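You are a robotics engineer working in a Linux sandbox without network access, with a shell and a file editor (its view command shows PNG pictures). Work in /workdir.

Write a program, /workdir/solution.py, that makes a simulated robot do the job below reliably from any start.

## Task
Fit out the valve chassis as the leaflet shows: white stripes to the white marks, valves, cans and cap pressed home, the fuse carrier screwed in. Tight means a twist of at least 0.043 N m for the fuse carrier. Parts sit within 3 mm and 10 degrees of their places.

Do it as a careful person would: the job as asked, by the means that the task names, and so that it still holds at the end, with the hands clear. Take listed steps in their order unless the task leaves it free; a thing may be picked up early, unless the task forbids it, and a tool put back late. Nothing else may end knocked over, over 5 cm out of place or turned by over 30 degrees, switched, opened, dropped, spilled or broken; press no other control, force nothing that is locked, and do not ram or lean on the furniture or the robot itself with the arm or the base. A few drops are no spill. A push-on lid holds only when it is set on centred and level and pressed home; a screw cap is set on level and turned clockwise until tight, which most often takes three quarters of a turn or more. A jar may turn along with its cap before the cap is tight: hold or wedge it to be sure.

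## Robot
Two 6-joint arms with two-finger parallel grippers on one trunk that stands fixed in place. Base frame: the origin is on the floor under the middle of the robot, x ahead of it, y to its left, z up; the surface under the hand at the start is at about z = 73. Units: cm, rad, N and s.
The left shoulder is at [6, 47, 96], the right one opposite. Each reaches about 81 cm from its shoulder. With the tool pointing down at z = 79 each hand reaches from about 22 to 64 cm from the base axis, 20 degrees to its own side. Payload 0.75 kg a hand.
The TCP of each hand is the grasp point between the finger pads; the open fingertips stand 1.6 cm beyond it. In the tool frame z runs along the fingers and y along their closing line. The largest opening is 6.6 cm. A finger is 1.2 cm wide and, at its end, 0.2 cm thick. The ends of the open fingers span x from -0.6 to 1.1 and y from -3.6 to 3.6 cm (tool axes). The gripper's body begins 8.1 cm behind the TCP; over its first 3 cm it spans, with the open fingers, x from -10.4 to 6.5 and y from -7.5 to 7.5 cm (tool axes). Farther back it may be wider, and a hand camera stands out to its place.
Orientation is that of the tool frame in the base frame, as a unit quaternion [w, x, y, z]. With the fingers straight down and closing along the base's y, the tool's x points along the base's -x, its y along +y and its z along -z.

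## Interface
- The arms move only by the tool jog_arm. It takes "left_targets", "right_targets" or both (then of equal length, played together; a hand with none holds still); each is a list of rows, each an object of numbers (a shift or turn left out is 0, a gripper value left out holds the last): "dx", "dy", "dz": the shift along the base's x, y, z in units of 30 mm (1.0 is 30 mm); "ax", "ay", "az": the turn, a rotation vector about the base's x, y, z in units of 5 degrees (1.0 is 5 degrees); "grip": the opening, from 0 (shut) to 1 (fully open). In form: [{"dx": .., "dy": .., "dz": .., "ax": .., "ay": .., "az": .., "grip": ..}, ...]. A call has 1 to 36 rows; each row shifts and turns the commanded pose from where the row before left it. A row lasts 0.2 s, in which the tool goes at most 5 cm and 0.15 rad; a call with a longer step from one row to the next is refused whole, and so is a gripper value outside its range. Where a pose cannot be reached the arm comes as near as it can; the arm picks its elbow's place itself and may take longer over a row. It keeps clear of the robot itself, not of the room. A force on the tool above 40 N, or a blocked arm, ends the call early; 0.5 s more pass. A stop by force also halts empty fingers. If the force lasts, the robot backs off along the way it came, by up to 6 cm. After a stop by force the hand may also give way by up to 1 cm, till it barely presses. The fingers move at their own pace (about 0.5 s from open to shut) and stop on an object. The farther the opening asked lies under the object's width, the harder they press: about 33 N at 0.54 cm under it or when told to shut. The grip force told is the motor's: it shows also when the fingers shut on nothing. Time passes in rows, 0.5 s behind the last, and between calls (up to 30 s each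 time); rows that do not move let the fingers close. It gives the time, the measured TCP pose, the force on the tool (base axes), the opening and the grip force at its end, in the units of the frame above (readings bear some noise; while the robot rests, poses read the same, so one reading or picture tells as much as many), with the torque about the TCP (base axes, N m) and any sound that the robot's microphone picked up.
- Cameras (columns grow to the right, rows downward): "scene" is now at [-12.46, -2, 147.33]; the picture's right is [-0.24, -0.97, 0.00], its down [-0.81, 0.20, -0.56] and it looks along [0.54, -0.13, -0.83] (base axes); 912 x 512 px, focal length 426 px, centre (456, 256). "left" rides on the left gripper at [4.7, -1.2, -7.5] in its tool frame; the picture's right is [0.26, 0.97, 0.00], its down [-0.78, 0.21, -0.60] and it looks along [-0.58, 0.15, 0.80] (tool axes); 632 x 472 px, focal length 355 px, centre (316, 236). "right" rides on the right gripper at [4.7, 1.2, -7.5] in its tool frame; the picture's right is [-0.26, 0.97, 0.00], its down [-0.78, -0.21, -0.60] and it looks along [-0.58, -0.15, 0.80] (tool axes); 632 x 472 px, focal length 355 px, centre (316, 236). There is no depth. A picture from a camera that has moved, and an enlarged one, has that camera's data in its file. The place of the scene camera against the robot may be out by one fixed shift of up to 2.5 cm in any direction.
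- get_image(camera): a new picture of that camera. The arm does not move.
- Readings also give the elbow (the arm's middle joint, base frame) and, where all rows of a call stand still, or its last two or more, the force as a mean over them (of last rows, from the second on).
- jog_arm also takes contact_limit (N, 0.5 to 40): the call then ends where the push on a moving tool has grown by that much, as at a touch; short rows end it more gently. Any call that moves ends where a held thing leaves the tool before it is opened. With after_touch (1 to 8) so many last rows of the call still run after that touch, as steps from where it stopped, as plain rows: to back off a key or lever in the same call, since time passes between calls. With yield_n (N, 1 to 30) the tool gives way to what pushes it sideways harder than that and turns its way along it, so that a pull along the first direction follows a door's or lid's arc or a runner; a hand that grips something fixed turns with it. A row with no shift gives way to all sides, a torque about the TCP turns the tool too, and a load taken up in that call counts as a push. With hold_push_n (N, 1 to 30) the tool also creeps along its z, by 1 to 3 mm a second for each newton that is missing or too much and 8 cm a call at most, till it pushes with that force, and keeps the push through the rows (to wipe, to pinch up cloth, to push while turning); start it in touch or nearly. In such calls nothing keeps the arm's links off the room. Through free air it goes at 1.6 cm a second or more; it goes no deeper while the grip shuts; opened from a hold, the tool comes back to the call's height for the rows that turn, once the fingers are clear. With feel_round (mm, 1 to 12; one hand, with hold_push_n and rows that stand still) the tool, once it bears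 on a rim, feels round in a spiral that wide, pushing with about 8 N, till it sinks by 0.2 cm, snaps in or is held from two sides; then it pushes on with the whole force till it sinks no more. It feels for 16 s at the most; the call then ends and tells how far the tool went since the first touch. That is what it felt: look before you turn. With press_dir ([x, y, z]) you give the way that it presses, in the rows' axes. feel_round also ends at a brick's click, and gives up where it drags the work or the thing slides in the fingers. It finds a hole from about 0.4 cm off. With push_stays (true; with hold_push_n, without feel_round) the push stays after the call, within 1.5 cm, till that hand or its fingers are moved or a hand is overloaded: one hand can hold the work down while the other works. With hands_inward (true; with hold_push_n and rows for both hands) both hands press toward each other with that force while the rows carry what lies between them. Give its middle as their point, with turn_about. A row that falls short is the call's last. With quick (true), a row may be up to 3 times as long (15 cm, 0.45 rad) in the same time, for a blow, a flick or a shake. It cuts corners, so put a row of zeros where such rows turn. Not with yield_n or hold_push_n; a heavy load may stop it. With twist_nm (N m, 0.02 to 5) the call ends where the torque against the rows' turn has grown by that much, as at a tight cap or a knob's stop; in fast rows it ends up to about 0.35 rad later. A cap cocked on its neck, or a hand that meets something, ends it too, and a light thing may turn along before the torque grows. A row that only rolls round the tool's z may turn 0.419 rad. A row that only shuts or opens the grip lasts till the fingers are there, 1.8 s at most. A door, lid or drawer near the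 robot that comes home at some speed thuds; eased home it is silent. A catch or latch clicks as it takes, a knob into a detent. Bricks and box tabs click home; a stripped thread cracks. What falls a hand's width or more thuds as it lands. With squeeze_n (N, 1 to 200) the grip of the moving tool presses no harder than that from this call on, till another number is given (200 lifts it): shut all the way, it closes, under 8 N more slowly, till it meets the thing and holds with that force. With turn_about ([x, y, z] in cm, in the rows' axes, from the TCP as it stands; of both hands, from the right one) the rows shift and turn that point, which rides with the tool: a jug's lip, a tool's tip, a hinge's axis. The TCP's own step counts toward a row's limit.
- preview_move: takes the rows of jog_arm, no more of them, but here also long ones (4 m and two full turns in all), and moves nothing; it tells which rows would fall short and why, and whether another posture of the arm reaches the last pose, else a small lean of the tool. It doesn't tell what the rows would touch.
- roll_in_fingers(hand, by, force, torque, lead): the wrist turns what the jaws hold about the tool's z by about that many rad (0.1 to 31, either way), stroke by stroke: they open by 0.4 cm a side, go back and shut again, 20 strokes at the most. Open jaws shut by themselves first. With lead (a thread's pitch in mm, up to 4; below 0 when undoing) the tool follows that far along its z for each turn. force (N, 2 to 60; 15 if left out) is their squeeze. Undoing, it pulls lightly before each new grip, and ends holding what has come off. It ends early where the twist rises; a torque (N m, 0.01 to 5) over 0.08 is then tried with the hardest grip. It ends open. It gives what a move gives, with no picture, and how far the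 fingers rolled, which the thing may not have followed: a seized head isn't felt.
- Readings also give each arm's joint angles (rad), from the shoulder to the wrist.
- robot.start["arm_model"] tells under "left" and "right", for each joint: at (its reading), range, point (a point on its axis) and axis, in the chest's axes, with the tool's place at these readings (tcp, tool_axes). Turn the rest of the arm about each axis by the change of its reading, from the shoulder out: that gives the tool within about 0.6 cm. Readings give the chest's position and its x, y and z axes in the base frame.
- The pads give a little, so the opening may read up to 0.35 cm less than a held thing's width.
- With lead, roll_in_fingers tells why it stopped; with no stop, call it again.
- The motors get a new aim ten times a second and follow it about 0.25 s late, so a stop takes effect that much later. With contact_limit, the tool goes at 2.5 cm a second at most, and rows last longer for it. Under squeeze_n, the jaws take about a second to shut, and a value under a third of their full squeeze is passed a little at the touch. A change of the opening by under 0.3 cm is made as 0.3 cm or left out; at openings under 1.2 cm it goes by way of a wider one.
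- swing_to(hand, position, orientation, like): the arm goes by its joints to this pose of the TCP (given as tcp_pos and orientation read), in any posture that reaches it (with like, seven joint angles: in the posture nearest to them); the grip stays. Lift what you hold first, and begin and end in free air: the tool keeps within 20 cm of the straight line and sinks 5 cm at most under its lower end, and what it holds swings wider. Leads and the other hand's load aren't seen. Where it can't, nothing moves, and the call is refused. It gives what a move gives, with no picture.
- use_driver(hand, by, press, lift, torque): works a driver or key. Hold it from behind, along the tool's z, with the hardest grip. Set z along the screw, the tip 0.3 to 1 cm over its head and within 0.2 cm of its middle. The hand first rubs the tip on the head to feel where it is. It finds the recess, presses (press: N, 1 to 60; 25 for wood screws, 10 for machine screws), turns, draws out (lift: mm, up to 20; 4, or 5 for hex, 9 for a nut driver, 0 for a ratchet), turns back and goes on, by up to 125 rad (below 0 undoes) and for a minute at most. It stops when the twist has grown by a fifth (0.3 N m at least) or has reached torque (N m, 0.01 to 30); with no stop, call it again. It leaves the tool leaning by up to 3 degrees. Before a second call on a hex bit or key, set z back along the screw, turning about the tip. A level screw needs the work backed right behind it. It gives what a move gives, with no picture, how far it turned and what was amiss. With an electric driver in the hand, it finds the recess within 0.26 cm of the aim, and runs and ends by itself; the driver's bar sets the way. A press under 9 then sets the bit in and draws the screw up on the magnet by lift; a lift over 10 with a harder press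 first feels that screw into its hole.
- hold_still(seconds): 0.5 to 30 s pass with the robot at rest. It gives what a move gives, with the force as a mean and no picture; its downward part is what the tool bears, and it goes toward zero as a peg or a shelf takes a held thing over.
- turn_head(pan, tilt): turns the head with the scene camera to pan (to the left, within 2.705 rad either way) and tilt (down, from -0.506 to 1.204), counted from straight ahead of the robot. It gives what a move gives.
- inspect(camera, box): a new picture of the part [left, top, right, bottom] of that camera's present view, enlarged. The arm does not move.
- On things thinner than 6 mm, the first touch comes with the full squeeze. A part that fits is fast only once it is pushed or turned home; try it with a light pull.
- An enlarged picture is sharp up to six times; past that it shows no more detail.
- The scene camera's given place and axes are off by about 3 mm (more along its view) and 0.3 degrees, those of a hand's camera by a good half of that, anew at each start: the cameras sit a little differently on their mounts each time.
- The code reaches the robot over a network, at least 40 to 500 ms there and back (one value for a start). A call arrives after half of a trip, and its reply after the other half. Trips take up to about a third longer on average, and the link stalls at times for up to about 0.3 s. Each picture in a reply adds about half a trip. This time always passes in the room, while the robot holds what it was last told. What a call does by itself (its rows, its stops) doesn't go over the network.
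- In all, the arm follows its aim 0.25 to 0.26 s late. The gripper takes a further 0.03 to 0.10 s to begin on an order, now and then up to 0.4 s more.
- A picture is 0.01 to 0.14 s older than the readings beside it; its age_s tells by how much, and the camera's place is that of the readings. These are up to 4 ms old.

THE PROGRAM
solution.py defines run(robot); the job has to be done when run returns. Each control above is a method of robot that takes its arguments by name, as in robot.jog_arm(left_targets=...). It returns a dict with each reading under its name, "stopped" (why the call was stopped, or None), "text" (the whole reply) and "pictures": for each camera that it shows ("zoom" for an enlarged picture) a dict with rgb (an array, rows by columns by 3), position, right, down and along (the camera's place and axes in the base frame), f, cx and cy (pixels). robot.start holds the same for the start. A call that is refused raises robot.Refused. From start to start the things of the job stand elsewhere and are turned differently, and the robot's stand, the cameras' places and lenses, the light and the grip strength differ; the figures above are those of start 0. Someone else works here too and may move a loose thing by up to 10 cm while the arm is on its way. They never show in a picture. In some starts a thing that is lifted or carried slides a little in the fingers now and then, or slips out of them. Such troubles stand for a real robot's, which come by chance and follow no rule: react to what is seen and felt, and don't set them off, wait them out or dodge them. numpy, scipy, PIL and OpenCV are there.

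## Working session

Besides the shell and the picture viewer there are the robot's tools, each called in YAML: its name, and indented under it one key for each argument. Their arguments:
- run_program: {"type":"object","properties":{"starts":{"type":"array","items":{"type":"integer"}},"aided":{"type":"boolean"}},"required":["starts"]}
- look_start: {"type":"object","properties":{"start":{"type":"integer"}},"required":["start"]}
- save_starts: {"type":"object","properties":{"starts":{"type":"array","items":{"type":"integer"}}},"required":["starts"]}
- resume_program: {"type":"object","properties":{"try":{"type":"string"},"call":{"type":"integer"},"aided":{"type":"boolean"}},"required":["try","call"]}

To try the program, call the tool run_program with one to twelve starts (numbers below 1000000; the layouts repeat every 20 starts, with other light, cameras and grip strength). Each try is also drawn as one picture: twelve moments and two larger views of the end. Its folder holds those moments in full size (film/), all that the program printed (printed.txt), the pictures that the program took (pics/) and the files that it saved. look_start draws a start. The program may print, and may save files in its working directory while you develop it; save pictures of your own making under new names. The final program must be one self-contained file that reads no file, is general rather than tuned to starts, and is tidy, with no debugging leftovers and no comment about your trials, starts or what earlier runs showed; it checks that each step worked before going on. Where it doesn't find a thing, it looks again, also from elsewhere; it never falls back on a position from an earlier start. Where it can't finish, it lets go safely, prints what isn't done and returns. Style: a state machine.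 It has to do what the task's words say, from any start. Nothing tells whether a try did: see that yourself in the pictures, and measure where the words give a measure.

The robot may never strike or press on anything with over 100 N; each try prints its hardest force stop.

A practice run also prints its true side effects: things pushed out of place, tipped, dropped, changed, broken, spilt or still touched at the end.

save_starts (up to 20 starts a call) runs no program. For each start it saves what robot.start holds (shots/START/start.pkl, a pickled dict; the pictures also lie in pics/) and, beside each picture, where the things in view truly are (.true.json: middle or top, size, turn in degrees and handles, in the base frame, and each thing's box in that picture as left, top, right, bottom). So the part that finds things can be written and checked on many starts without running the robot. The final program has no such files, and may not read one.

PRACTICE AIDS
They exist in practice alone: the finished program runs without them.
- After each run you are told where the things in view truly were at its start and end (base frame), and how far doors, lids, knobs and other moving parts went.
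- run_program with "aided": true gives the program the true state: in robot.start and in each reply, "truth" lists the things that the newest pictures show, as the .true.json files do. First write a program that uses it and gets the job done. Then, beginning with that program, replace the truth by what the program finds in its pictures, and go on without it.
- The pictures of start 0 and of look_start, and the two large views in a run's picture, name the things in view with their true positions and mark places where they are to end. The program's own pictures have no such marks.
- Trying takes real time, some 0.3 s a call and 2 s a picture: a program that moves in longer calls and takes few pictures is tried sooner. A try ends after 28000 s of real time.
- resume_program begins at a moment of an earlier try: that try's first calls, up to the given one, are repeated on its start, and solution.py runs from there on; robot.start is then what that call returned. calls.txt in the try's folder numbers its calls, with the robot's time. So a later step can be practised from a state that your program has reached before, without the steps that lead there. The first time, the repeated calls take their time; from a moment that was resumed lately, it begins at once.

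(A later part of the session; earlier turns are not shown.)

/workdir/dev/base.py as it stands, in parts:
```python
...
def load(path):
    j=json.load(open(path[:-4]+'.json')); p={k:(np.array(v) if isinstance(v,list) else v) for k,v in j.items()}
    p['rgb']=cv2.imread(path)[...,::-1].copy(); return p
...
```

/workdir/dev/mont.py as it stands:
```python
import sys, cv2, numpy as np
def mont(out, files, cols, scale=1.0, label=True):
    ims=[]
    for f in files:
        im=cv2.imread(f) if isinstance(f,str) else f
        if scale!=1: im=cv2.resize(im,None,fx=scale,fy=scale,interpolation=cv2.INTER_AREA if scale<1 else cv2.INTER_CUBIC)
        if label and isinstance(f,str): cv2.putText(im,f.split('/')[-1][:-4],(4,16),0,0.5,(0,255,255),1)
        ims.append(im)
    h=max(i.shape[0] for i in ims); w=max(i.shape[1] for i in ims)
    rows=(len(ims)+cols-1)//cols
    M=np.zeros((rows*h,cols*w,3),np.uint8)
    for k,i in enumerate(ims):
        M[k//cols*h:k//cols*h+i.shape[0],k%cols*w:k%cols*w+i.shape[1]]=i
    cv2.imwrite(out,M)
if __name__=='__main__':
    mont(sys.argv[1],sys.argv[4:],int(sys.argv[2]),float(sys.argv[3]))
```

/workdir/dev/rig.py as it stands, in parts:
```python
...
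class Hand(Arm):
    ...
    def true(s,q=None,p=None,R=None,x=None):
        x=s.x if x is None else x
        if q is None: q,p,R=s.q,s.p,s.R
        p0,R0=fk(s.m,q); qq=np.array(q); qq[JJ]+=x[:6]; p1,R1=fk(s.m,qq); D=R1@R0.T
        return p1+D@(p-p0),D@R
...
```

```bash
cd /workdir; cat src/20_arm.py src/30_plan.py dev/x.py dev/t3.py dev/mock.py
```

```text
# ---------------------------------------------------------------- one arm

OPENING = 6.6
JOINTS = np.arange(6)
STIFFNESS = np.array([100.0, 330.0, 220.0, 12.0, 140.0, 12.0])  # N m per rad
LAG_BAND = np.array([[1, 20, 8, 1, 2, 1], [8, 42, 24, 10, 14, 8]]) / 1000  # least and most play of the joints


class Arm:
    """Moves the true tool pose, allowing for the joints' reading errors, sag and friction."""

    def __init__(self, robot, side):
        start = robot.start
        self.robot, self.side = robot, side
        self.sign = 1 if side == "left" else -1
        self.chain = Chain(start["arm_model"][side], pose(np.array(start["chest axes"]).T, start["chest position"]))
        self.offset = np.zeros(6)  # true minus read joint angles
        # Command minus angle at which each joint starts to move backward (first row) or forward.
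        self.lag = np.array([[-2.0, -34.0, -15.0, -3.0, -4.0, -2.0], [2.0, -6.0, -2.0, 3.0, 3.0, 2.0]]) / 1000
        self.way = np.zeros(6, int)
        self.take(start)
        self.command = self.q.copy()

    def take(self, reply):
        """Stores the readings of a reply."""
        self.reply = reply
        w, x, y, z = reply[self.side + "_orientation"]
        read = pose(Rotation.from_quat([x, y, z, w]).as_matrix(), reply[self.side + "_tcp_pos"])
        q = np.array(reply[self.side + "_joint angles"])[self.chain.used]
        frame, jacobian = self.chain.forward(q, True)
        weight = 1 / np.array([0.015, 0.015, 0.015, 0.001, 0.001, 0.001])
        system = np.vstack([jacobian * weight[:, None], np.eye(6) / 0.0004])
        self.q = q + np.linalg.lstsq(system, np.r_[difference(read, frame) * weight, np.zeros(6)], rcond=None)[0]
        force = reply.get(self.side + "_mean force", reply[self.side + "_force"])
        self.torques = jacobian.T @ np.r_[np.array(force) / 100, reply[self.side + "_torque"]]
        self.force = np.array(force, float)
        self.opening = reply[self.side + "_opening"]

    @property
    def tool(self):
        return self.chain.forward(self.q + self.offset)

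    def solve(self, goal, q=None):
        """Joint readings at which the tool is truly at goal, or None."""
        q = self.chain.inverse(goal, (self.q if q is None else q) + self.offset)
        if q is None:
            return None
        q = q - self.offset
        return q if np.all(q > self.chain.range[:, 0] + 0.05) and np.all(q < self.chain.range[:, 1] - 0.05) else None

    def send(self, commands, opening=None, **options):
        """Plays joint commands as rows. False if the call was stopped."""
        rows, last = [], self.chain.forward(self.command)
        for command in commands:
            frame = self.chain.forward(command)
            step = difference(frame, last)
            pieces = max(1, math.ceil(norm(step[:3]) / 4.5), math.ceil(norm(step[3:]) / 0.14))
            values = np.r_[step[:3] / 3, np.degrees(step[3:]) / 5] / pieces
            rows += [dict(zip(("dx", "dy", "dz", "ax", "ay", "az"), values.tolist())) for _ in range(pieces)]
            last = frame
        if opening is not None:
            rows[0]["grip"] = float(np.clip(opening / OPENING, 0, 1))
        for first in range(0, len(rows), 36):
            self.take(self.robot.jog_arm(**{self.side + "_targets": rows[first:first + 36]}, **options))
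            if self.reply["stopped"]:
                self.command = self.q.copy()
                return False
        self.command = np.array(commands[-1])
        return True

    def move(self, *goals, pace=2.5, opening=None, rest=True, learn=True):
        """Straight lines through the goals. With rest, the joints end where they do not creep."""
        q, frame, commands = self.q, self.tool, []
        for goal in goals:
            step = difference(goal, frame)
            count = max(1, math.ceil(norm(step[:3]) / pace), math.ceil(norm(step[3:]) / 0.11))
            for k in range(1, count + 1):
                ahead = self.solve(moved(frame, step * k / count), q)
                if ahead is None or np.abs(ahead - q).max() > 0.7:
                    raise Trouble("a pose is out of the %s arm's reach" % self.side)
                self.way = np.where(np.abs(ahead - q) > 0.0007, ahead > q, self.way).astype(int)
                if not commands:
                    commands.append(q + self.lag[self.way, JOINTS])
                run = ahead - q
                q = ahead
                commands.append(q + self.lag[self.way, JOINTS])
            frame = goal
        before, edge = self.q, commands[-1]
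        commands += [edge, edge]
        if rest:
            commands.append(q + self.lag.mean(axis=0))
        if not self.send(commands, opening):
            raise Trouble("the %s arm met something" % self.side)
        if learn and abs(self.force[2]) < 4:
            self.learn_lag(q, np.abs(self.q - before) > 0.003, np.abs(run) > 0.0007)

    def learn_lag(self, goal, slid, driven):
        """Corrects the lag of joints that were driven to the end and overshot or fell short."""
        miss = np.clip(goal - self.q, -0.012, 0.012)
        short = miss * (2 * self.way - 1) > 0.002
        self.lag[self.way, JOINTS] += 0.65 * miss * ((slid & driven) | short)
        other = self.lag[self.way, JOINTS] + np.where(self.way, -1, 1) * np.clip(self.lag[1] - self.lag[0], *LAG_BAND)
        self.lag[1 - self.way, JOINTS] = other

    def swing(self, goal):
        """A quick move through free air, which also makes the commanded pose known again."""
        q = self.solve(goal, self.posture(goal))
        if q is None:
            raise Trouble("a pose is out of the %s arm's reach" % self.side)
        frame = self.chain.forward(q)
        x, y, z, w = Rotation.from_matrix(frame[:3, :3]).as_quat().tolist()
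        like = np.zeros(7)
        like[self.chain.used] = q
        self.take(self.robot.swing_to(hand=self.side, position=frame[:3, 3].tolist(), orientation=[w, x, y, z],
                                      like=like.tolist()))
        self.command = self.q.copy() if self.reply["stopped"] else q

    def posture(self, goal):
        """A guess of the joint angles at goal, with the elbow up and the wrist bent down."""
        out = goal[:3, 3] - 20 * goal[:3, 2] - self.chain.shoulder
        bearing = math.atan2(out[1], out[0])
        heading = math.atan2(-goal[0, 1], goal[1, 1])
        turn = self.chain.axes[0, 2]
        return np.array([turn * bearing, 0.3, 1.4, 0.0, 1.0, turn * wrap(bearing - heading)])

    def grip(self, opening):
        self.send([self.command], opening)

    def push(self, newtons):
        """Bears straight down on what the tool touches, without side load."""
        _, jacobian = self.chain.forward(self.q + self.offset, True)
        wanted = jacobian.T @ np.r_[UP * newtons / 100, np.zeros(3)]
        command = self.command - (wanted - self.torques) / STIFFNESS
        return self.send([(self.command + command) / 2] + [command] * 3)


# ---------------------------------------------------------------- room for the gripper

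def gripper_points(opening):
    """Points on the outside of the fingers, the body and the cameras, in the tool frame."""
    points = []
    for z in np.linspace(1.6, -7.4, 13):
        left, right = np.interp(-z, [-1.6, 4.6, 7.4], [-0.4, -3.1, -2.3]), np.interp(-z, [-1.6, 4.0, 7.4], [1.0, 2.9, 2.0])
        thick = np.interp(-z, [-1.6, 3.0, 5.0], [0.25, 2.4, 2.7])
        for x in np.linspace(left, right, 5):
            points += [(x, side * (opening / 2 + y), z) for side in (-1, 1) for y in (0, thick / 2, thick)]
    points += [(x, y, -7.5) for x in (-3.2, 0, 2.2) for y in np.linspace(-7.5, 7.5, 13)]
    points += [(x, y, z) for x, z in ((3.0, -7.6), (4.0, -7.6), (5.5, -6.9), (6.5, -8.1)) for y in np.linspace(-2.4, 2.4, 5)]
    points += [(x, y, -8.8) for x in (-10.4, -8, -6) for y in (-2.5, 0, 2.5)]
    return np.array(points)


def clearance(points, posts):
    """Least distance of points from upright cylinders given as rows of x, y, radius, top."""
    posts = np.asarray(posts, float).reshape(-1, 4)
    side = np.linalg.norm(points[:, None, :2] - posts[:, :2], axis=2) - posts[:, 2]
    above = points[:, None, 2] - posts[:, 3]
    outside = np.hypot(np.maximum(side, 0), np.maximum(above, 0))
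    return float(np.min(outside + np.minimum(np.maximum(side, above), 0), initial=99.0))


def spare_reach(arm, tool):
    """By how much the wrist stays inside the arm's stretched length."""
    return 60.6 - norm(tool[:3, 3] - 20 * tool[:3, 2] - arm.chain.shoulder)


# dev helpers
import pickle, os
LOG=open('log.txt','a')
def say(*a): print(*a,file=LOG,flush=True)
def F(x,k='%.2f'): return '['+' '.join(k%v for v in np.ravel(x))+']'
D=math.radians
def extra(r): return [l for l in r['text'].split('\n') if l and not l.startswith(('left_','right_','chest','head','time_s','truth','left joints','right joints'))]
def find(r,name,near):
    c=[t for t in r['truth'] if name in t['name']] if isinstance(r.get('truth'),list) else [t for t in r['truth']['things'] if name in t['name']]
    return min(c,key=lambda t:norm(np.array(t['centre'][:2])-near[:2])) if c else None
def aim(target,heading,tilt,dist):
    T=tool_pose([0,0,0],heading,tilt); R=T[:3,:3]
    return pose(R,np.array(target)-R@np.array([-.33,0,.944])*dist-R@[4.7,0,-7.5])
def view(a,target,h,t,d,low):
    while True:
        G=aim(target,D(h),D(t),d); G[2,3]=max(G[2,3],low)
        if spare_reach(a,G)>1.5 or t>45: return G
        t+=3; d-=.3
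def run(robot):
    A={s:Arm(robot,s) for s in ('left','right')}; out=[]
    def keep(tag,r,key,a=None):
        p=dict(r['pictures'][key]); p['rgb']=cv2.imencode('.png',p['rgb'])[1]; out.append(dict(tag=tag,pic=p,side=a and a.side,q=a and a.q,opening=a and a.opening,truth=r['truth']))
    park=lambda a: a.swing(tool_pose([34,43*a.sign,98],0,D(10)))
    for a in A.values(): park(a)
    r=robot.turn_head(pan=0.0,tilt=0.87); say(r['text'][:900])
    r=robot.get_image(camera='scene'); keep('scene',r,'scene'); p=r['pictures']['scene']; TR=r
    X=np.array([[x,y,z] for x in (30,70) for y in (-44,42) for z in (73,85)])-p['position']; uv=np.stack([X@p['right'],X@p['down']],1)/(X@p['along'])[:,None]*p['f']+[p['cx'],p['cy']]
    keep('zoom',robot.inspect(camera='scene',box=[int(v) for v in (*uv.min(0),*uv.max(0))]),'zoom')
    C=np.array([52.3,-3,76.4])
    for a in A.values():
        s=-a.sign
        for dx,dy,h,t,d in [(0,-3,25,10,29),(0,0,70,15,24),(0,-4,-15,15,24),(0,6,50,32,24),(2,-5,35,-5,20),(2,2,35,35,20),(-2,-5,85,10,21)]:
            G=view(a,C+[dx,dy*s,0],h*s,t,d,89)
            a.move(G); keep('chassis',robot.get_image(camera=a.side),a.side,a)
        t=find(TR,'small valve stand' if s>0 else 'valve stand',np.array([50,-25*s,0])); P=np.array([*t['centre'][:2],76.])
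        for h,t,d in [(30,5,25),(-10,15,22),(65,15,22)]:
            G=view(a,P,h*s,t,d,91)
            a.move(G); keep('stand',robot.get_image(camera=a.side),a.side,a)
        if s<0:
            t=find(TR,'cap',P); G=view(a,t['centre'],-25,10,26,91); a.move(G); keep('cap',robot.get_image(camera=a.side),a.side,a)
        park(a)
    st={k:v for k,v in robot.start.items() if k!='pictures'}; st['pictures']={k:{a:b for a,b in p.items() if a!='rgb'} for k,p in robot.start['pictures'].items()}
    pickle.dump((st,out),open('log.pkl','wb'))
import sys, os, pickle, json, numpy as np, runpy
os.chdir('/tmp'); S=runpy.run_path('/workdir/solution.py'); globals().update(S)
class Mock:
    def __init__(s,n):
        s.start=pickle.load(open(f'/workdir/shots/{n}/start.pkl','rb')); s.r=dict(s.start); s.r['truth']=json.load(open(f'/workdir/shots/{n}/pics/000_scene.true.json'))['things']
        s.A={k:Arm(s,k) for k in ('left','right')}; s.T={k:a.tool for k,a in s.A.items()}; s.q={k:a.q for k,a in s.A.items()}; s.n=0
    def put(s,k,T,q=None):
        q=s.A[k].chain.inverse(T,s.q[k] if q is None else q); assert q is not None; s.q[k]=q; s.T[k]=T
        x,y,z,w=Rotation.from_matrix(T[:3,:3]).as_quat(); s.r=dict(s.r); s.r.update({k+'_tcp_pos':T[:3,3],k+'_orientation':[w,x,y,z],k+'_joint angles':np.insert(q,2,0)}); return s.r
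    def jog_arm(s,**kw):
        for k in s.A:
            for r in kw.get(k+'_targets',[]): s.put(k,moved(s.T[k],np.r_[[3*r.get(a,0) for a in ('dx','dy','dz')],np.radians([5*r.get(a,0) for a in ('ax','ay','az')])]))
            if V and k+'_targets' in kw: print(k,np.round(s.T[k][:3,3],1),np.round(s.q[k],2))
        return s.r
    def swing_to(s,hand,position,orientation,like): return s.put(hand,pose(Rotation.from_quat(np.roll(orientation,-1)).as_matrix(),position),np.delete(like,2))
    def turn_head(s,**k): return s.r
    def get_image(s,**k): return s.r
    def inspect(s,**k): return dict(s.r,pictures={'zoom':s.r['pictures']['scene']})
for i,n in enumerate(sys.argv[1:]): V=i==0; run(Mock(int(n)))
```

```bash
cd /workdir; for n in 1 11 9 16 5; do echo == $n; python3 dev/mock.py $n 2>&1 | tail -22 | grep -v '^ ' | tail -5; done; python3 dev/mock.py 0 | head -50
```

```text
== 1
right [47.7 -5.6 89.1] [ 0.82  0.54  1.49 -0.24  0.52  0.38]
right [ 49.9 -12.3  89.1] [ 0.62  0.72  1.05  0.14  1.26 -0.9 ]
right [ 50.  -31.2  91.8] [ 0.34  0.38  1.53  0.02  1.15 -0.19]
right [ 48.5 -27.7  91. ] [ 0.49  0.32  1.67 -0.2   0.95  0.77]
right [ 51.8 -34.1  91. ] [ 0.19  0.38  1.58  0.25  1.04 -1.06]
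== 11
right [47.7 -5.6 89.1] [ 0.82  0.54  1.49 -0.24  0.53  0.39]
right [ 49.9 -12.3  89.1] [ 0.62  0.72  1.05  0.14  1.26 -0.9 ]
right [ 48.  -28.7  91.8] [ 0.41  0.35  1.57  0.01  1.13 -0.12]
right [ 46.5 -25.2  91. ] [ 0.57  0.31  1.69 -0.22  0.96  0.85]
right [ 49.8 -31.6  91. ] [ 0.25  0.34  1.65  0.24  1.   -1.  ]
== 9
right [47.7 -5.6 89.1] [ 0.82  0.54  1.49 -0.24  0.52  0.39]
right [ 49.9 -12.3  89.1] [ 0.62  0.72  1.05  0.14  1.26 -0.9 ]
right [ 54.4 -30.9  91.8] [ 0.31  0.53  1.29  0.02  1.24 -0.22]
right [ 52.9 -27.4  91. ] [ 0.46  0.45  1.47 -0.18  1.02  0.71]
right [ 56.2 -33.8  91. ] [ 0.18  0.52  1.35  0.24  1.13 -1.04]
== 16
left [51.3  4.1 89.3] [ 0.77  0.88  0.76 -0.05  1.22  0.17]
left [47.7 -0.4 89.1] [ 0.9   0.69  1.22 -0.27  0.66  0.46]
left [49.9  6.3 89.1] [ 0.71  0.91  0.69  0.12  1.41 -0.79]
Traceback (most recent call last):
<run_path>.Trouble: a pose is out of the left arm's reach
== 5
right [47.7 -5.6 89.1] [ 0.82  0.54  1.49 -0.24  0.53  0.38]
right [ 49.9 -12.3  89.1] [ 0.62  0.72  1.05  0.14  1.26 -0.9 ]
right [ 43.4 -28.3  91.8] [ 0.46  0.23  1.76  0.01  1.07 -0.07]
right [ 41.9 -24.8  91. ] [ 0.64  0.2   1.85 -0.24  0.92  0.95]
right [ 45.2 -31.2  91. ] [ 0.29  0.21  1.84  0.24  0.93 -0.97]
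left [44.9  3.4 96.6] [ 0.87  0.75  0.74 -0.07  1.46  0.43]
left [50.   3.5 91.4] [ 0.74  0.88  0.69  0.12  1.32 -0.5 ]
left [43.4 -1.5 89.8] [ 1.07  0.96  0.66 -0.52  1.4   1.39]
left [45.4 -0.8 89.3] [ 0.88  0.66  1.25 -0.01  0.67  0.01]
left [51.3  4.1 89.3] [ 0.77  0.88  0.76 -0.05  1.22  0.17]
left [47.7 -0.4 89.1] [ 0.9   0.69  1.22 -0.27  0.66  0.45]
left [49.9  6.3 89.1] [ 0.71  0.91  0.69  0.12  1.41 -0.79]
left [53.7 23.5 91.8] [ 0.46  0.61  1.15  0.01  1.3  -0.07]
left [52.2 20.  91. ] [ 0.6   0.55  1.29 -0.2   1.12  0.84]
left [55.5 26.4 91. ] [ 0.33  0.56  1.28  0.21  1.13 -0.88]
left [55.2 33.  91. ] [ 0.27  0.48  1.4   0.03  1.09 -0.18]
right [45.  -9.3 96.5] [ 0.79  0.54  1.12 -0.06  1.29  0.37]
right [50.1 -9.5 91.3] [ 0.66  0.68  1.06  0.15  1.16 -0.61]
right [45.6 -5.1 90.9] [ 0.9   0.78  0.9  -0.24  1.36  1.2 ]
right [45.4 -5.2 89.3] [ 0.8   0.51  1.51  0.07  0.56 -0.12]
right [52.1 -9.6 89.2] [ 0.69  0.88  0.74 -0.01  1.4   0.07]
right [47.7 -5.6 89.1] [ 0.82  0.54  1.49 -0.24  0.53  0.38]
right [ 49.9 -12.3  89.1] [ 0.62  0.72  1.05  0.14  1.26 -0.9 ]
right [ 51.3 -30.7  91.8] [ 0.34  0.43  1.45  0.02  1.18 -0.19]
right [ 49.8 -27.2  91. ] [ 0.49  0.36  1.6  -0.19  0.97  0.76]
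right [ 53.1 -33.6  91. ] [ 0.19  0.42  1.51  0.24  1.07 -1.04]
```

```bash
cd /workdir; python3 - <<'E'
import json
for n in range(20):
    T=json.load(open(f'shots/{n}/pics/000_scene.true.json'))['things']
    print(n,[(t['name'],[round(v) for v in t['centre'][:2]],t.get('yaw_deg',t.get('turn'))) for t in T if 'stand' in t['name'] or t['name'].endswith('cap')])
print(T[0])
print([t['name'] for t in T])
E
```

```text
0 [('white top cap', [61, 30], None), ('small valve stand', [56, -28], None), ('valve stand', [58, 21], None)]
1 [('white top cap', [52, 30], None), ('valve stand', [49, 19], None), ('small valve stand', [54, -29], None)]
2 [('white top cap', [53, 29], None), ('small valve stand', [50, -27], None), ('valve stand', [51, 19], None)]
3 [('white top cap', [61, 31], None), ('small valve stand', [50, -28], None), ('valve stand', [57, 18], None)]
4 [('white top cap', [41, 24], None), ('small valve stand', [42, -28], None)]
5 [('white top cap', [48, 32], None), ('valve stand', [43, 21], None), ('small valve stand', [48, -26], None)]
6 [('white top cap', [51, 33], None), ('small valve stand', [58, -27], None), ('valve stand', [44, 21], None)]
7 [('white top cap', [58, 34], None), ('small valve stand', [50, -29], None), ('valve stand', [51, 19], None)]
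8 [('white top cap', [57, 34], None), ('small valve stand', [51, -28], None), ('valve stand', [59, 19], None)]
9 [('white top cap', [42, 32], None), ('valve stand', [49, 20], None), ('small valve stand', [59, -28], None)]
10 [('white top cap', [60, 31], None), ('small valve stand', [55, -28], None), ('valve stand', [58, 19], None)]
11 [('white top cap', [50, 32], None), ('valve stand', [45, 21], None), ('small valve stand', [52, -26], None)]
12 [('white top cap', [42, 31], None), ('small valve stand', [53, -27], None), ('valve stand', [47, 19], None)]
13 [('white top cap', [63, 30], None), ('valve stand', [46, 19], None), ('small valve stand', [53, -29], None)]
14 [('white top cap', [43, 28], None), ('small valve stand', [53, -28], None), ('valve stand', [58, 20], None)]
15 [('white top cap', [38, 28], None), ('small valve stand', [55, -29], None), ('valve stand', [54, 19], None)]
16 [('white top cap', [38, 32], None), ('small valve stand', [54, -30], None)]
17 [('white top cap', [40, 21], None), ('small valve stand', [61, -29], None), ('valve stand', [58, 21], None)]
18 [('white top cap', [54, 30], None), ('small valve stand', [60, -25], None), ('valve stand', [49, 20], None)]
19 [('white top cap', [44, 33], None), ('small valve stand', [51, -29], None)]
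{'name': 'fuse carrier', 'centre': [51.8, -26.2, 75.3], 'size': [2.2, 2.2, 2.9], 'yaw': 70.0, 'tilt': 0, 'foot_top_z': [73.9, 76.8], 'box': [625, 288, 636, 296]}
['fuse carrier', 'black valve', 'green valve', 'plug-in capacitor', 'white top cap', 'red valve', 'red valve', 'red valve', 'screening can', 'screening can', 'screening can', 'brown valve', 'small valve stand', 'new winding', 'transformer frame', 'burnt winding']
```

```bash
cd /workdir; ls runs/015_start0 runs/015_start0/pics; python3 dev/mont.py view/m15.png 2 1.0 runs/015_start0/pics/*zoom.png runs/015_start1/pics/*zoom.png runs/015_start11/pics/*zoom.png runs/015_start29/pics/*zoom.png runs/015_start36/pics/*zoom.png runs/015_start45/pics/*zoom.png; python3 -c "
from PIL import Image; print(Image.open('/workdir/view/m15.png').size)"
```

```text
runs/015_start0:
calls.txt
film
film.png
log.txt
pics
printed.txt
solution.py

runs/015_start0/pics:
000_left.json
000_left.png
000_right.json
000_right.png
000_scene.json
000_scene.png
005_scene.json
005_scene.png
006_zoom.json
006_zoom.png
(1824, 1536)
```

View /workdir/view/m15.png

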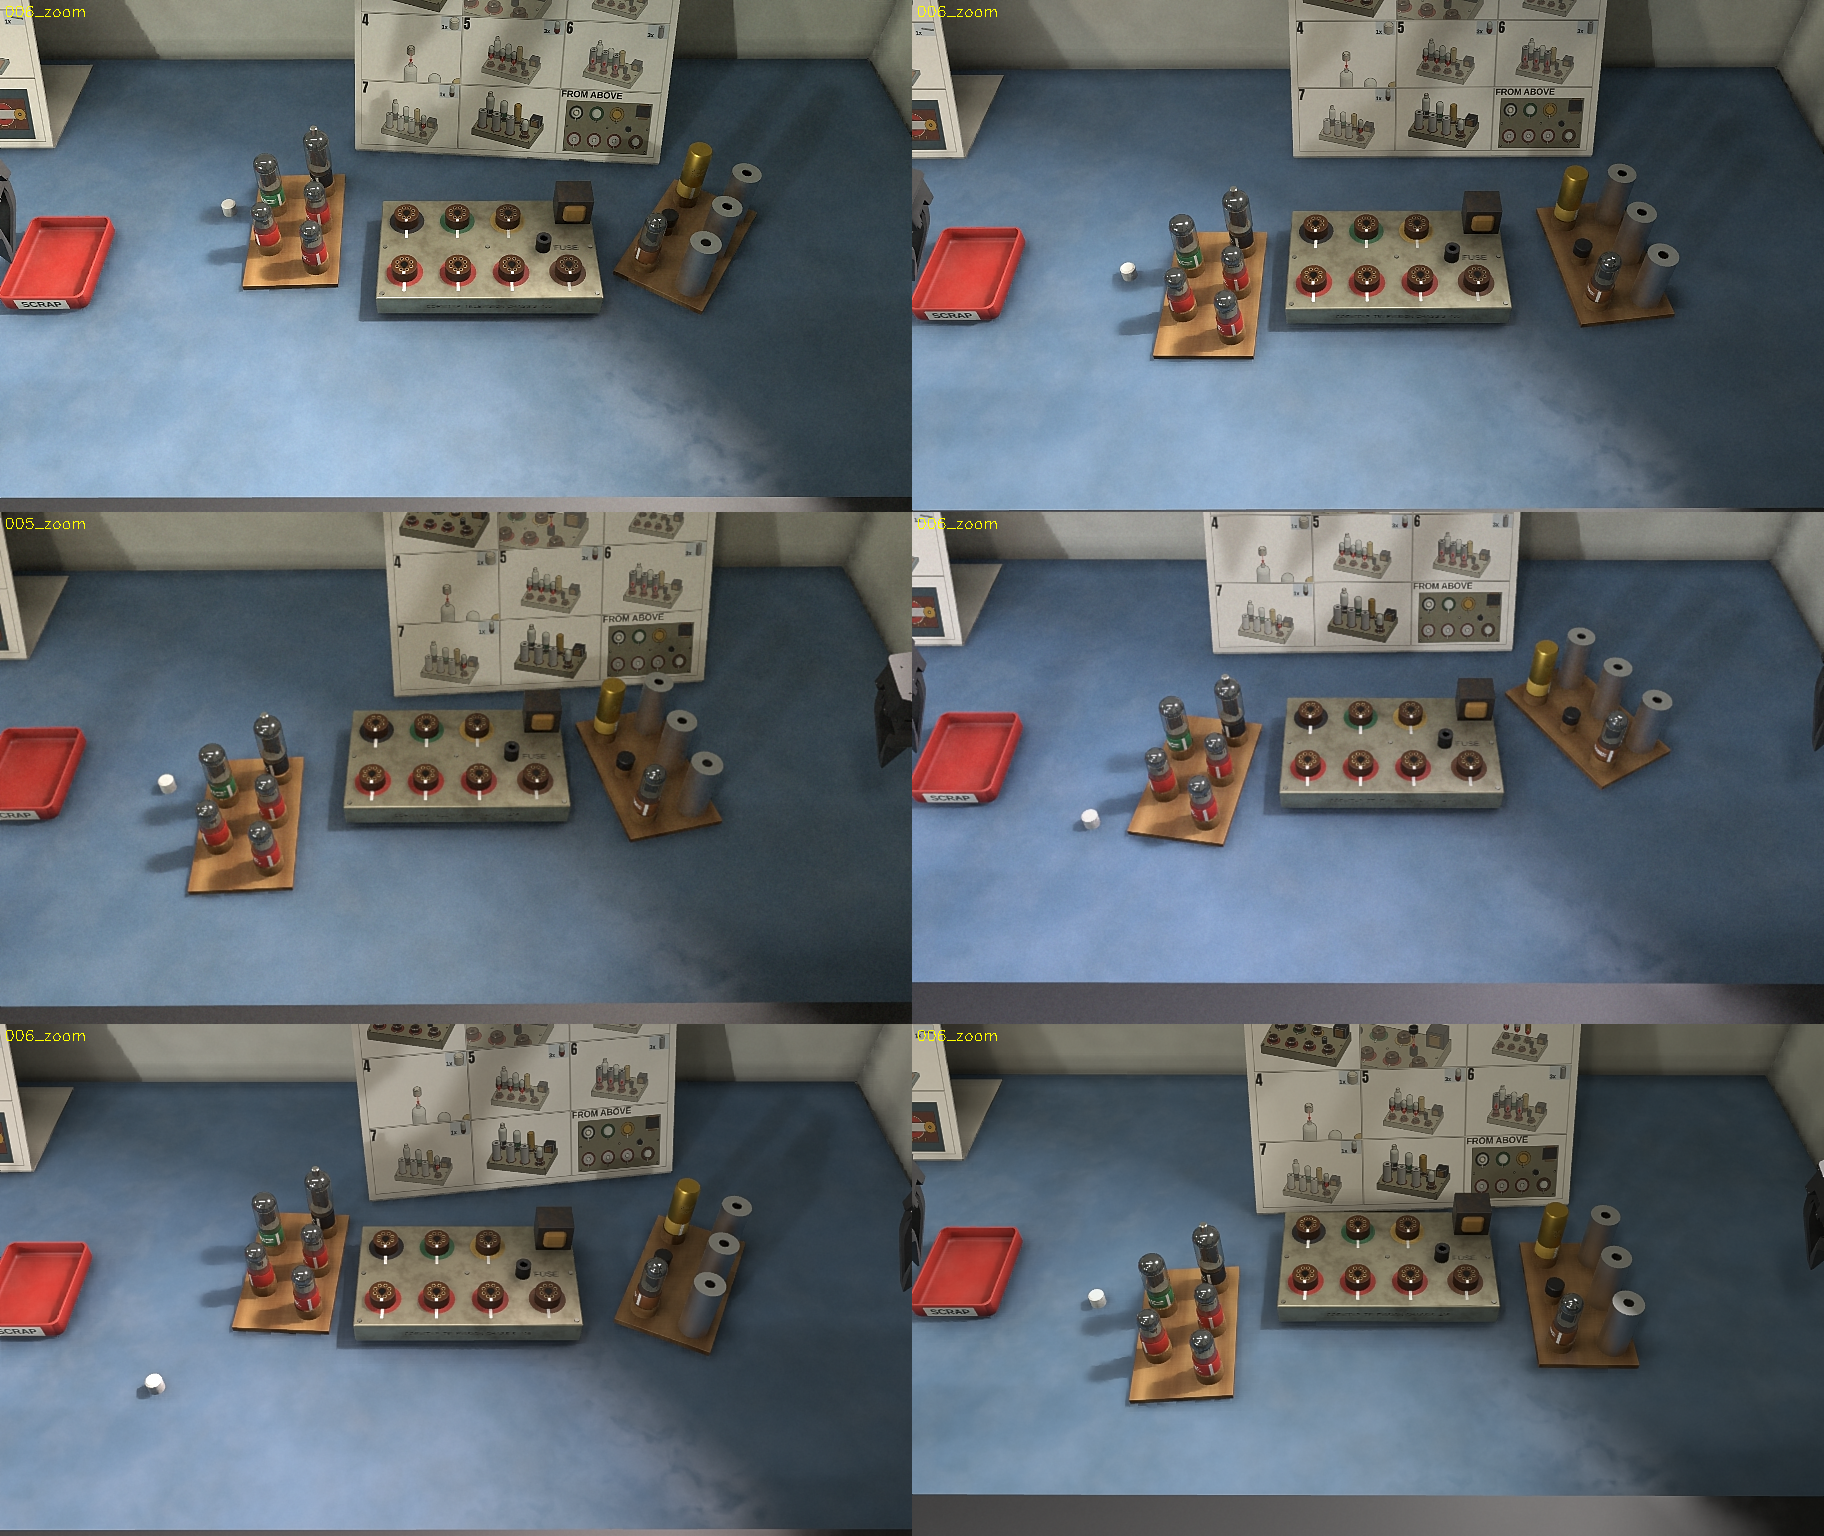

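run_program:
  starts: [0,1,11,29,36,45]
  aided: true

```text
start 0: the program crashed; ended at 30 s after 19 calls; force stops 0; side effects: none; picture: runs/016_start0/film.png
truly, at the start (base frame, cm): fuse carrier middle [57.3, -25.7, 75.3], turned 57.0 degrees; black valve middle [64.6, 18.2, 79.2], turned -103.0 degrees; green valve middle [61.2, 24.1, 78.4], turned -43.0 degrees; plug-in capacitor middle [62.7, -29.3, 78.3], turned -88.0 degrees; white top cap middle [61.3, 30.1, 73.8], turned 121.0 degrees; red valve middle [51.6, 17.7, 77.6], turned -63.0 degrees; red valve middle [54.6, 23.8, 77.6], turned -128.0 degrees; red valve middle [58.1, 18.0, 77.6], turned -78.0 degrees; screening can middle [48.4, -27.1, 77.7], turned 57.0 degrees; screening can middle [54.0, -30.8, 77.7], turned 57.0 degrees; screening can middle [59.6, -34.4, 77.7], turned 57.0 degrees; brown valve middle [51.8, -22.2, 78.1], turned -153.0 degrees; small valve stand middle [55.6, -28.2, 74.2], turned -123.0 degrees; valve chassis middle [52.3, -3.0, 76.7], turned -90.0 degrees; valve stand middle [58.0, 21.0, 74.2], turned -88.0 degrees
truly, at the end (base frame, cm): fuse carrier middle [57.3, -25.7, 75.3], turned 57.0 degrees; black valve middle [64.6, 18.2, 79.2], turned -103.0 degrees; green valve middle [61.2, 24.1, 78.4], turned -43.0 degrees; plug-in capacitor middle [62.7, -29.3, 78.3], turned -88.0 degrees; white top cap middle [61.3, 30.1, 73.8], turned 121.0 degrees; red valve middle [51.6, 17.7, 77.6], turned -63.0 degrees; red valve middle [54.6, 23.8, 77.6], turned -128.0 degrees; red valve middle [58.1, 18.0, 77.6], turned -78.0 degrees; screening can middle [48.4, -27.1, 77.7], turned 57.0 degrees; screening can middle [54.0, -30.8, 77.7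], turned 57.0 degrees; screening can middle [59.6, -34.4, 77.7], turned 57.0 degrees; brown valve middle [51.8, -22.2, 78.1], turned -153.0 degrees; valve chassis middle [52.3, -3.0, 76.7], turned -90.0 degrees; valve stand middle [58.0, 21.0, 74.2], turned -88.0 degrees; leaflet middle [81.1, -7.0, 86.3], turned -94.0 degrees; small valve stand middle [55.6, -28.2, 74.2], turned -123.0 degrees
Traceback (most recent call last):
  File "solution.py", line 330, in run
    a.move(G); keep('stand',robot.get_image(camera=a.side),a.side,a)
    ~~~~~~^^^
  File "solution.py", line 206, in move
    raise Trouble("a pose is out of the %s arm's reach" % self.side)
<run_path>.Trouble: a pose is out of the left arm's reach

start 1: the program crashed; ended at 36 s after 19 calls; force stops 0; side effects: none; picture: runs/016_start1/film.png
truly, at the start (base frame, cm): fuse carrier middle [53.9, -25.8, 75.3], turned 98.0 degrees; black valve middle [55.8, 16.1, 79.2], turned -105.0 degrees; green valve middle [52.7, 22.1, 78.4], turned -45.0 degrees; plug-in capacitor middle [60.3, -24.9, 78.3], turned -47.0 degrees; white top cap middle [52.2, 29.9, 73.8], turned 100.0 degrees; red valve middle [42.8, 16.2, 77.6], turned -65.0 degrees; red valve middle [46.1, 22.1, 77.6], turned -130.0 degrees; red valve middle [49.3, 16.1, 77.6], turned -80.0 degrees; screening can middle [48.0, -32.6, 77.7], turned 98.0 degrees; screening can middle [54.7, -31.7, 77.7], turned 98.0 degrees; screening can middle [61.3, -30.8, 77.7], turned 98.0 degrees; brown valve middle [47.4, -26.6, 78.1], turned -112.0 degrees; valve chassis middle [52.3, -3.0, 76.7], turned -90.0 degrees; valve stand middle [49.4, 19.1, 74.2], turned -90.0 degrees; small valve stand middle [54.3, -28.7, 74.2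], turned -82.0 degrees
truly, at the end (base frame, cm): fuse carrier middle [53.9, -25.8, 75.3], turned 98.0 degrees; black valve middle [55.8, 16.1, 79.2], turned -105.0 degrees; green valve middle [52.7, 22.1, 78.4], turned -45.0 degrees; plug-in capacitor middle [60.3, -24.9, 78.3], turned -47.0 degrees; white top cap middle [52.2, 29.9, 73.8], turned 100.0 degrees; red valve middle [42.8, 16.2, 77.6], turned -65.0 degrees; red valve middle [46.1, 22.1, 77.6], turned -130.0 degrees; red valve middle [49.3, 16.1, 77.6], turned -80.0 degrees; screening can middle [48.0, -32.6, 77.7], turned 98.0 degrees; screening can middle [54.7, -31.7, 77.7], turned 98.0 degrees; screening can middle [61.3, -30.8, 77.7], turned 98.0 degrees; brown valve middle [47.4, -26.6, 78.1], turned -112.0 degrees; valve chassis middle [52.3, -3.0, 76.7], turned -90.0 degrees; valve stand middle [49.4, 19.1, 74.2], turned -90.0 degrees; small valve stand middle [54.3, -28.7, 74.2], turned -82.0 degrees; leaflet middle [83.1, -10.3, 86.3], turned -90.0 degrees
Traceback (most recent call last):
  File "solution.py", line 330, in run
    a.move(G); keep('stand',robot.get_image(camera=a.side),a.side,a)
    ~~~~~~^^^
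  File "solution.py", line 206, in move
    raise Trouble("a pose is out of the %s arm's reach" % self.side)
<run_path>.Trouble: a pose is out of the left arm's reach

start 11: the program ran to its end; ended at 84 s after 49 calls; force stops 0; side effects: none; picture: runs/016_start11/film.png
truly, at the start (base frame, cm): fuse carrier middle [51.6, -23.3, 75.3], turned 103.0 degrees; black valve middle [51.5, 18.6, 79.2], turned -102.0 degrees; green valve middle [48.0, 24.4, 78.4], turned -42.0 degrees; plug-in capacitor middle [57.9, -21.8, 78.3], turned -42.0 degrees; white top cap middle [50.3, 32.1, 73.8], turned 95.0 degrees; red valve middle [38.5, 18.0, 77.6], turned -62.0 degrees; red valve middle [41.4, 24.1, 77.6], turned -127.0 degrees; red valve middle [45.0, 18.3, 77.6], turned -77.0 degrees; screening can middle [46.4, -30.7, 77.7], turned 103.0 degrees; screening can middle [53.0, -29.1, 77.7], turned 103.0 degrees; screening can middle [59.5, -27.6, 77.7], turned 103.0 degrees; brown valve middle [45.3, -24.8, 78.1], turned -107.0 degrees; valve stand middle [44.8, 21.3, 74.2], turned -87.0 degrees; valve chassis middle [52.3, -3.0, 76.7], turned -90.0 degrees; small valve stand middle [52.3, -26.2, 74.2], turned -77.0 degrees
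truly, at the end (base frame, cm): fuse carrier middle [51.6, -23.3, 75.3], turned 103.0 degrees; black valve middle [51.5, 18.6, 79.2], turned -102.0 degrees; green valve middle [48.0, 24.4, 78.4], turned -42.0 degrees; plug-in capacitor middle [57.9, -21.8, 78.3], turned -42.0 degrees; white top cap middle [50.3, 32.1, 73.8], turned 95.0 degrees; red valve middle [38.5, 18.0, 77.6], turned -62.0 degrees; red valve middle [41.4, 24.1, 77.6], turned -127.0 degrees; red valve middle [45.0, 18.3, 77.6], turned -77.0 degrees; screening can middle [46.4, -30.7, 77.7], turned 103.0 degrees; screening can middle [53.0, -29.1, 77.7], turned 103.0 degrees; screening can middle [59.5, -27.6, 77.7], turned 103.0 degrees; brown valve middle [45.3, -24.8, 78.1], turned -107.0 degrees; scrap tray middle [51.8, 49.0, 74.2], turned -90.0 degrees; new winding middle [47.8, 61.0, 74.7], turned 90.0 degrees; valve stand middle [44.8, 21.3, 74.2], turned -87.0 degrees; small valve stand middle [52.3, -26.2, 74.2], turned -77.0 degrees

start 29: the program ran to its end; ended at 89 s after 49 calls; force stops 0; side effects: none; picture: runs/016_start29/film.png
truly, at the start (base frame, cm): fuse carrier middle [57.1, -25.9, 75.3], turned 121.0 degrees; black valve middle [55.3, 16.4, 79.2], turned -114.0 degrees; green valve middle [53.1, 22.8, 78.4], turned -54.0 degrees; plug-in capacitor middle [62.7, -22.5, 78.3], turned -24.0 degrees; white top cap middle [42.5, 32.0, 73.8], turned 90.0 degrees; red valve middle [42.5, 18.4, 77.6], turned -74.0 degrees; red valve middle [46.6, 23.9, 77.6], turned -139.0 degrees; red valve middle [48.9, 17.4, 77.6], turned -89.0 degrees; screening can middle [54.5, -34.5, 77.7], turned 121.0 degrees; screening can middle [60.2, -31.0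, 77.7], turned 121.0 degrees; screening can middle [66.0, -27.6, 77.7], turned 121.0 degrees; brown valve middle [51.6, -29.2, 78.1], turned -89.0 degrees; valve chassis middle [52.3, -3.0, 76.7], turned -90.0 degrees; small valve stand middle [58.7, -28.4, 74.2], turned -59.0 degrees; valve stand middle [49.4, 20.4, 74.2], turned -99.0 degrees
truly, at the end (base frame, cm): fuse carrier middle [57.1, -25.9, 75.3], turned 121.0 degrees; black valve middle [55.3, 16.4, 79.2], turned -114.0 degrees; green valve middle [53.1, 22.8, 78.4], turned -54.0 degrees; plug-in capacitor middle [62.7, -22.5, 78.3], turned -24.0 degrees; white top cap middle [42.5, 32.0, 73.8], turned 90.0 degrees; red valve middle [42.5, 18.4, 77.6], turned -74.0 degrees; red valve middle [46.6, 23.9, 77.6], turned -139.0 degrees; red valve middle [48.9, 17.4, 77.6], turned -89.0 degrees; screening can middle [54.5, -34.5, 77.7], turned 121.0 degrees; screening can middle [60.2, -31.0, 77.7], turned 121.0 degrees; screening can middle [66.0, -27.6, 77.7], turned 121.0 degrees; brown valve middle [51.6, -29.2, 78.1], turned -89.0 degrees; scrap tray middle [51.8, 49.0, 74.2], turned -90.0 degrees; new winding middle [47.8, 61.0, 74.7], turned 90.0 degrees; valve stand middle [49.4, 20.4, 74.2], turned -99.0 degrees; small valve stand middle [58.7, -28.4, 74.2], turned -59.0 degrees

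start 36: the program ran to its end; ended at 85 s after 49 calls; force stops 0; side effects: none; picture: runs/016_start36/film.png
truly, at the start (base frame, cm): fuse carrier middle [54.9, -26.8, 75.3], turned 64.0 degrees; black valve middle [61.8, 15.0, 79.2], turned -108.0 degrees; green valve middle [58.9, 21.2, 78.4], turned -48.0 degrees; plug-in capacitor middle [60.7, -29.6, 78.3], turned -81.0 degrees; white top cap middle [38.4, 31.6, 73.8], turned 52.0 degrees; red valve middle [48.8, 15.7, 77.6], turned -68.0 degrees; red valve middle [52.3, 21.5, 77.6], turned -133.0 degrees; red valve middle [55.3, 15.4, 77.6], turned -83.0 degrees; screening can middle [46.3, -29.3, 77.7], turned 64.0 degrees; screening can middle [52.3, -32.2, 77.7], turned 64.0 degrees; screening can middle [58.3, -35.1, 77.7], turned 64.0 degrees; brown valve middle [49.0, -24.0, 78.1], turned -146.0 degrees; small valve stand middle [53.6, -29.5, 74.2], turned -116.0 degrees; valve chassis middle [52.3, -3.0, 76.7], turned -90.0 degrees; valve stand middle [55.4, 18.4, 74.2], turned -93.0 degrees
truly, at the end (base frame, cm): fuse carrier middle [54.9, -26.8, 75.3], turned 64.0 degrees; black valve middle [61.8, 15.0, 79.2], turned -108.0 degrees; green valve middle [58.9, 21.2, 78.4], turned -48.0 degrees; plug-in capacitor middle [60.7, -29.6, 78.3], turned -81.0 degrees; white top cap middle [38.4, 31.6, 73.8], turned 52.0 degrees; red valve middle [48.8, 15.7, 77.6], turned -68.0 degrees; red valve middle [52.3, 21.5, 77.6], turned -133.0 degrees; red valve middle [55.3, 15.4, 77.6], turned -83.0 degrees; screening can middle [46.3, -29.3, 77.7], turned 64.0 degrees; screening can middle [52.3, -32.2, 77.7], turned 64.0 degrees; screening can middle [58.3, -35.1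, 77.7], turned 64.0 degrees; brown valve middle [49.0, -24.0, 78.1], turned -146.0 degrees; scrap tray middle [51.8, 49.0, 74.2], turned -90.0 degrees; new winding middle [47.8, 61.0, 74.7], turned 90.0 degrees; small valve stand middle [53.6, -29.5, 74.2], turned -116.0 degrees; burnt winding middle [57.8, 61.0, 74.7], turned 90.0 degrees

start 45: the program ran to its end; ended at 104 s after 49 calls; force stops 0; side effects: none; picture: runs/016_start45/film.png
truly, at the start (base frame, cm): fuse carrier middle [47.7, -22.8, 75.3], turned 89.0 degrees; black valve middle [49.9, 18.1, 79.2], turned -101.0 degrees; green valve middle [46.3, 23.8, 78.4], turned -41.0 degrees; plug-in capacitor middle [54.2, -22.9, 78.3], turned -56.0 degrees; white top cap middle [47.7, 32.2, 73.8], turned 59.0 degrees; red valve middle [36.9, 17.2, 77.6], turned -61.0 degrees; red valve middle [39.7, 23.4, 77.6], turned -126.0 degrees; red valve middle [43.4, 17.6, 77.6], turned -76.0 degrees; screening can middle [41.0, -28.8, 77.7], turned 89.0 degrees; screening can middle [47.7, -28.8, 77.7], turned 89.0 degrees; screening can middle [54.4, -28.9, 77.7], turned 89.0 degrees; brown valve middle [41.2, -22.8, 78.1], turned -121.0 degrees; small valve stand middle [47.7, -25.8, 74.2], turned -91.0 degrees; valve stand middle [43.2, 20.6, 74.2], turned -86.0 degrees; valve chassis middle [52.3, -3.0, 76.7], turned -90.0 degrees; leaflet middle [73.3, -6.4, 86.3], turned -87.0 degrees
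truly, at the end (base frame, cm): fuse carrier middle [47.7, -22.8, 75.3], turned 89.0 degrees; black valve middle [49.9, 18.1, 79.2], turned -101.0 degrees; green valve middle [46.3, 23.8, 78.4], turned -41.0 degrees; plug-in capacitor middle [54.2, -22.9, 78.3], turned -56.0 degrees; white top cap middle [47.7, 32.2, 73.8], turned 59.0 degrees; red valve middle [36.9, 17.2, 77.6], turned -61.0 degrees; red valve middle [39.7, 23.4, 77.6], turned -126.0 degrees; red valve middle [43.4, 17.6, 77.6], turned -76.0 degrees; screening can middle [41.0, -28.8, 77.7], turned 89.0 degrees; screening can middle [47.7, -28.8, 77.7], turned 89.0 degrees; screening can middle [54.4, -28.9, 77.7], turned 89.0 degrees; brown valve middle [41.2, -22.8, 78.1], turned -121.0 degrees; scrap tray middle [51.8, 49.0, 74.2], turned -90.0 degrees; new winding middle [47.8, 61.0, 74.7], turned 90.0 degrees; small valve stand middle [47.7, -25.8, 74.2], turned -91.0 degrees; valve stand middle [43.2, 20.6, 74.2], turned -86.0 degrees
```

```bash
cd /workdir; ls runs/016_start29/pics | grep png | tr '\n' ' '; python3 dev/mont.py view/m16.png 4 0.72 $(ls runs/016_start29/pics/*left.png | tail -11) runs/016_start29/pics/000_left.png; python3 dev/mont.py view/m16r.png 4 0.72 $(ls runs/016_start29/pics/*right.png | tail -10); cat runs/016_start29/log.txt | head -30
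```

```text
000_left.png 000_right.png 000_scene.png 005_scene.png 006_zoom.png 009_left.png 011_left.png 014_left.png 016_left.png 019_left.png 021_left.png 024_left.png 026_left.png 029_left.png 031_left.png 034_left.png 038_right.png 040_right.png 043_right.png 045_right.png 048_right.png 050_right.png 053_right.png 055_right.png 058_right.png 060_right.png time_s: 5.3
left_tcp_pos: [33.9, 42.87, 97.51]
left_orientation: [0.077, -0.002, 0.997, 0.002]
left_force: [2.0, -0.9, -0.2]
left_torque: [-0.04, 0.1, -0.02]
left_opening: 6.59
left_grip_force: 0.1
left_joint angles: [0.168, -0.305, 0.0, 2.187, -0.033, 1.112, 0.183]
left_elbow: [2.71, 47.6, 126.41]
right_tcp_pos: [33.88, -43.01, 97.5]
right_orientation: [0.075, 0.0, 0.997, -0.002]
right_force: [2.4, 0.6, 0.7]
right_torque: [-0.07, 0.07, 0.01]
right_opening: 6.59
right_grip_force: 0.1
right_joint angles: [0.162, -0.305, 0.0, 2.187, -0.031, 1.114, 0.173]
right_elbow: [2.69, -47.5, 126.4]
chest position: [0.01, -0.01, 95.99]
chest axes: [[1.0, 0.0, 0.0], [0.0, 1.0, 0.0], [0.0, 0.0, 1.0]]
head pan, tilt: [0.002, 0.869]
```

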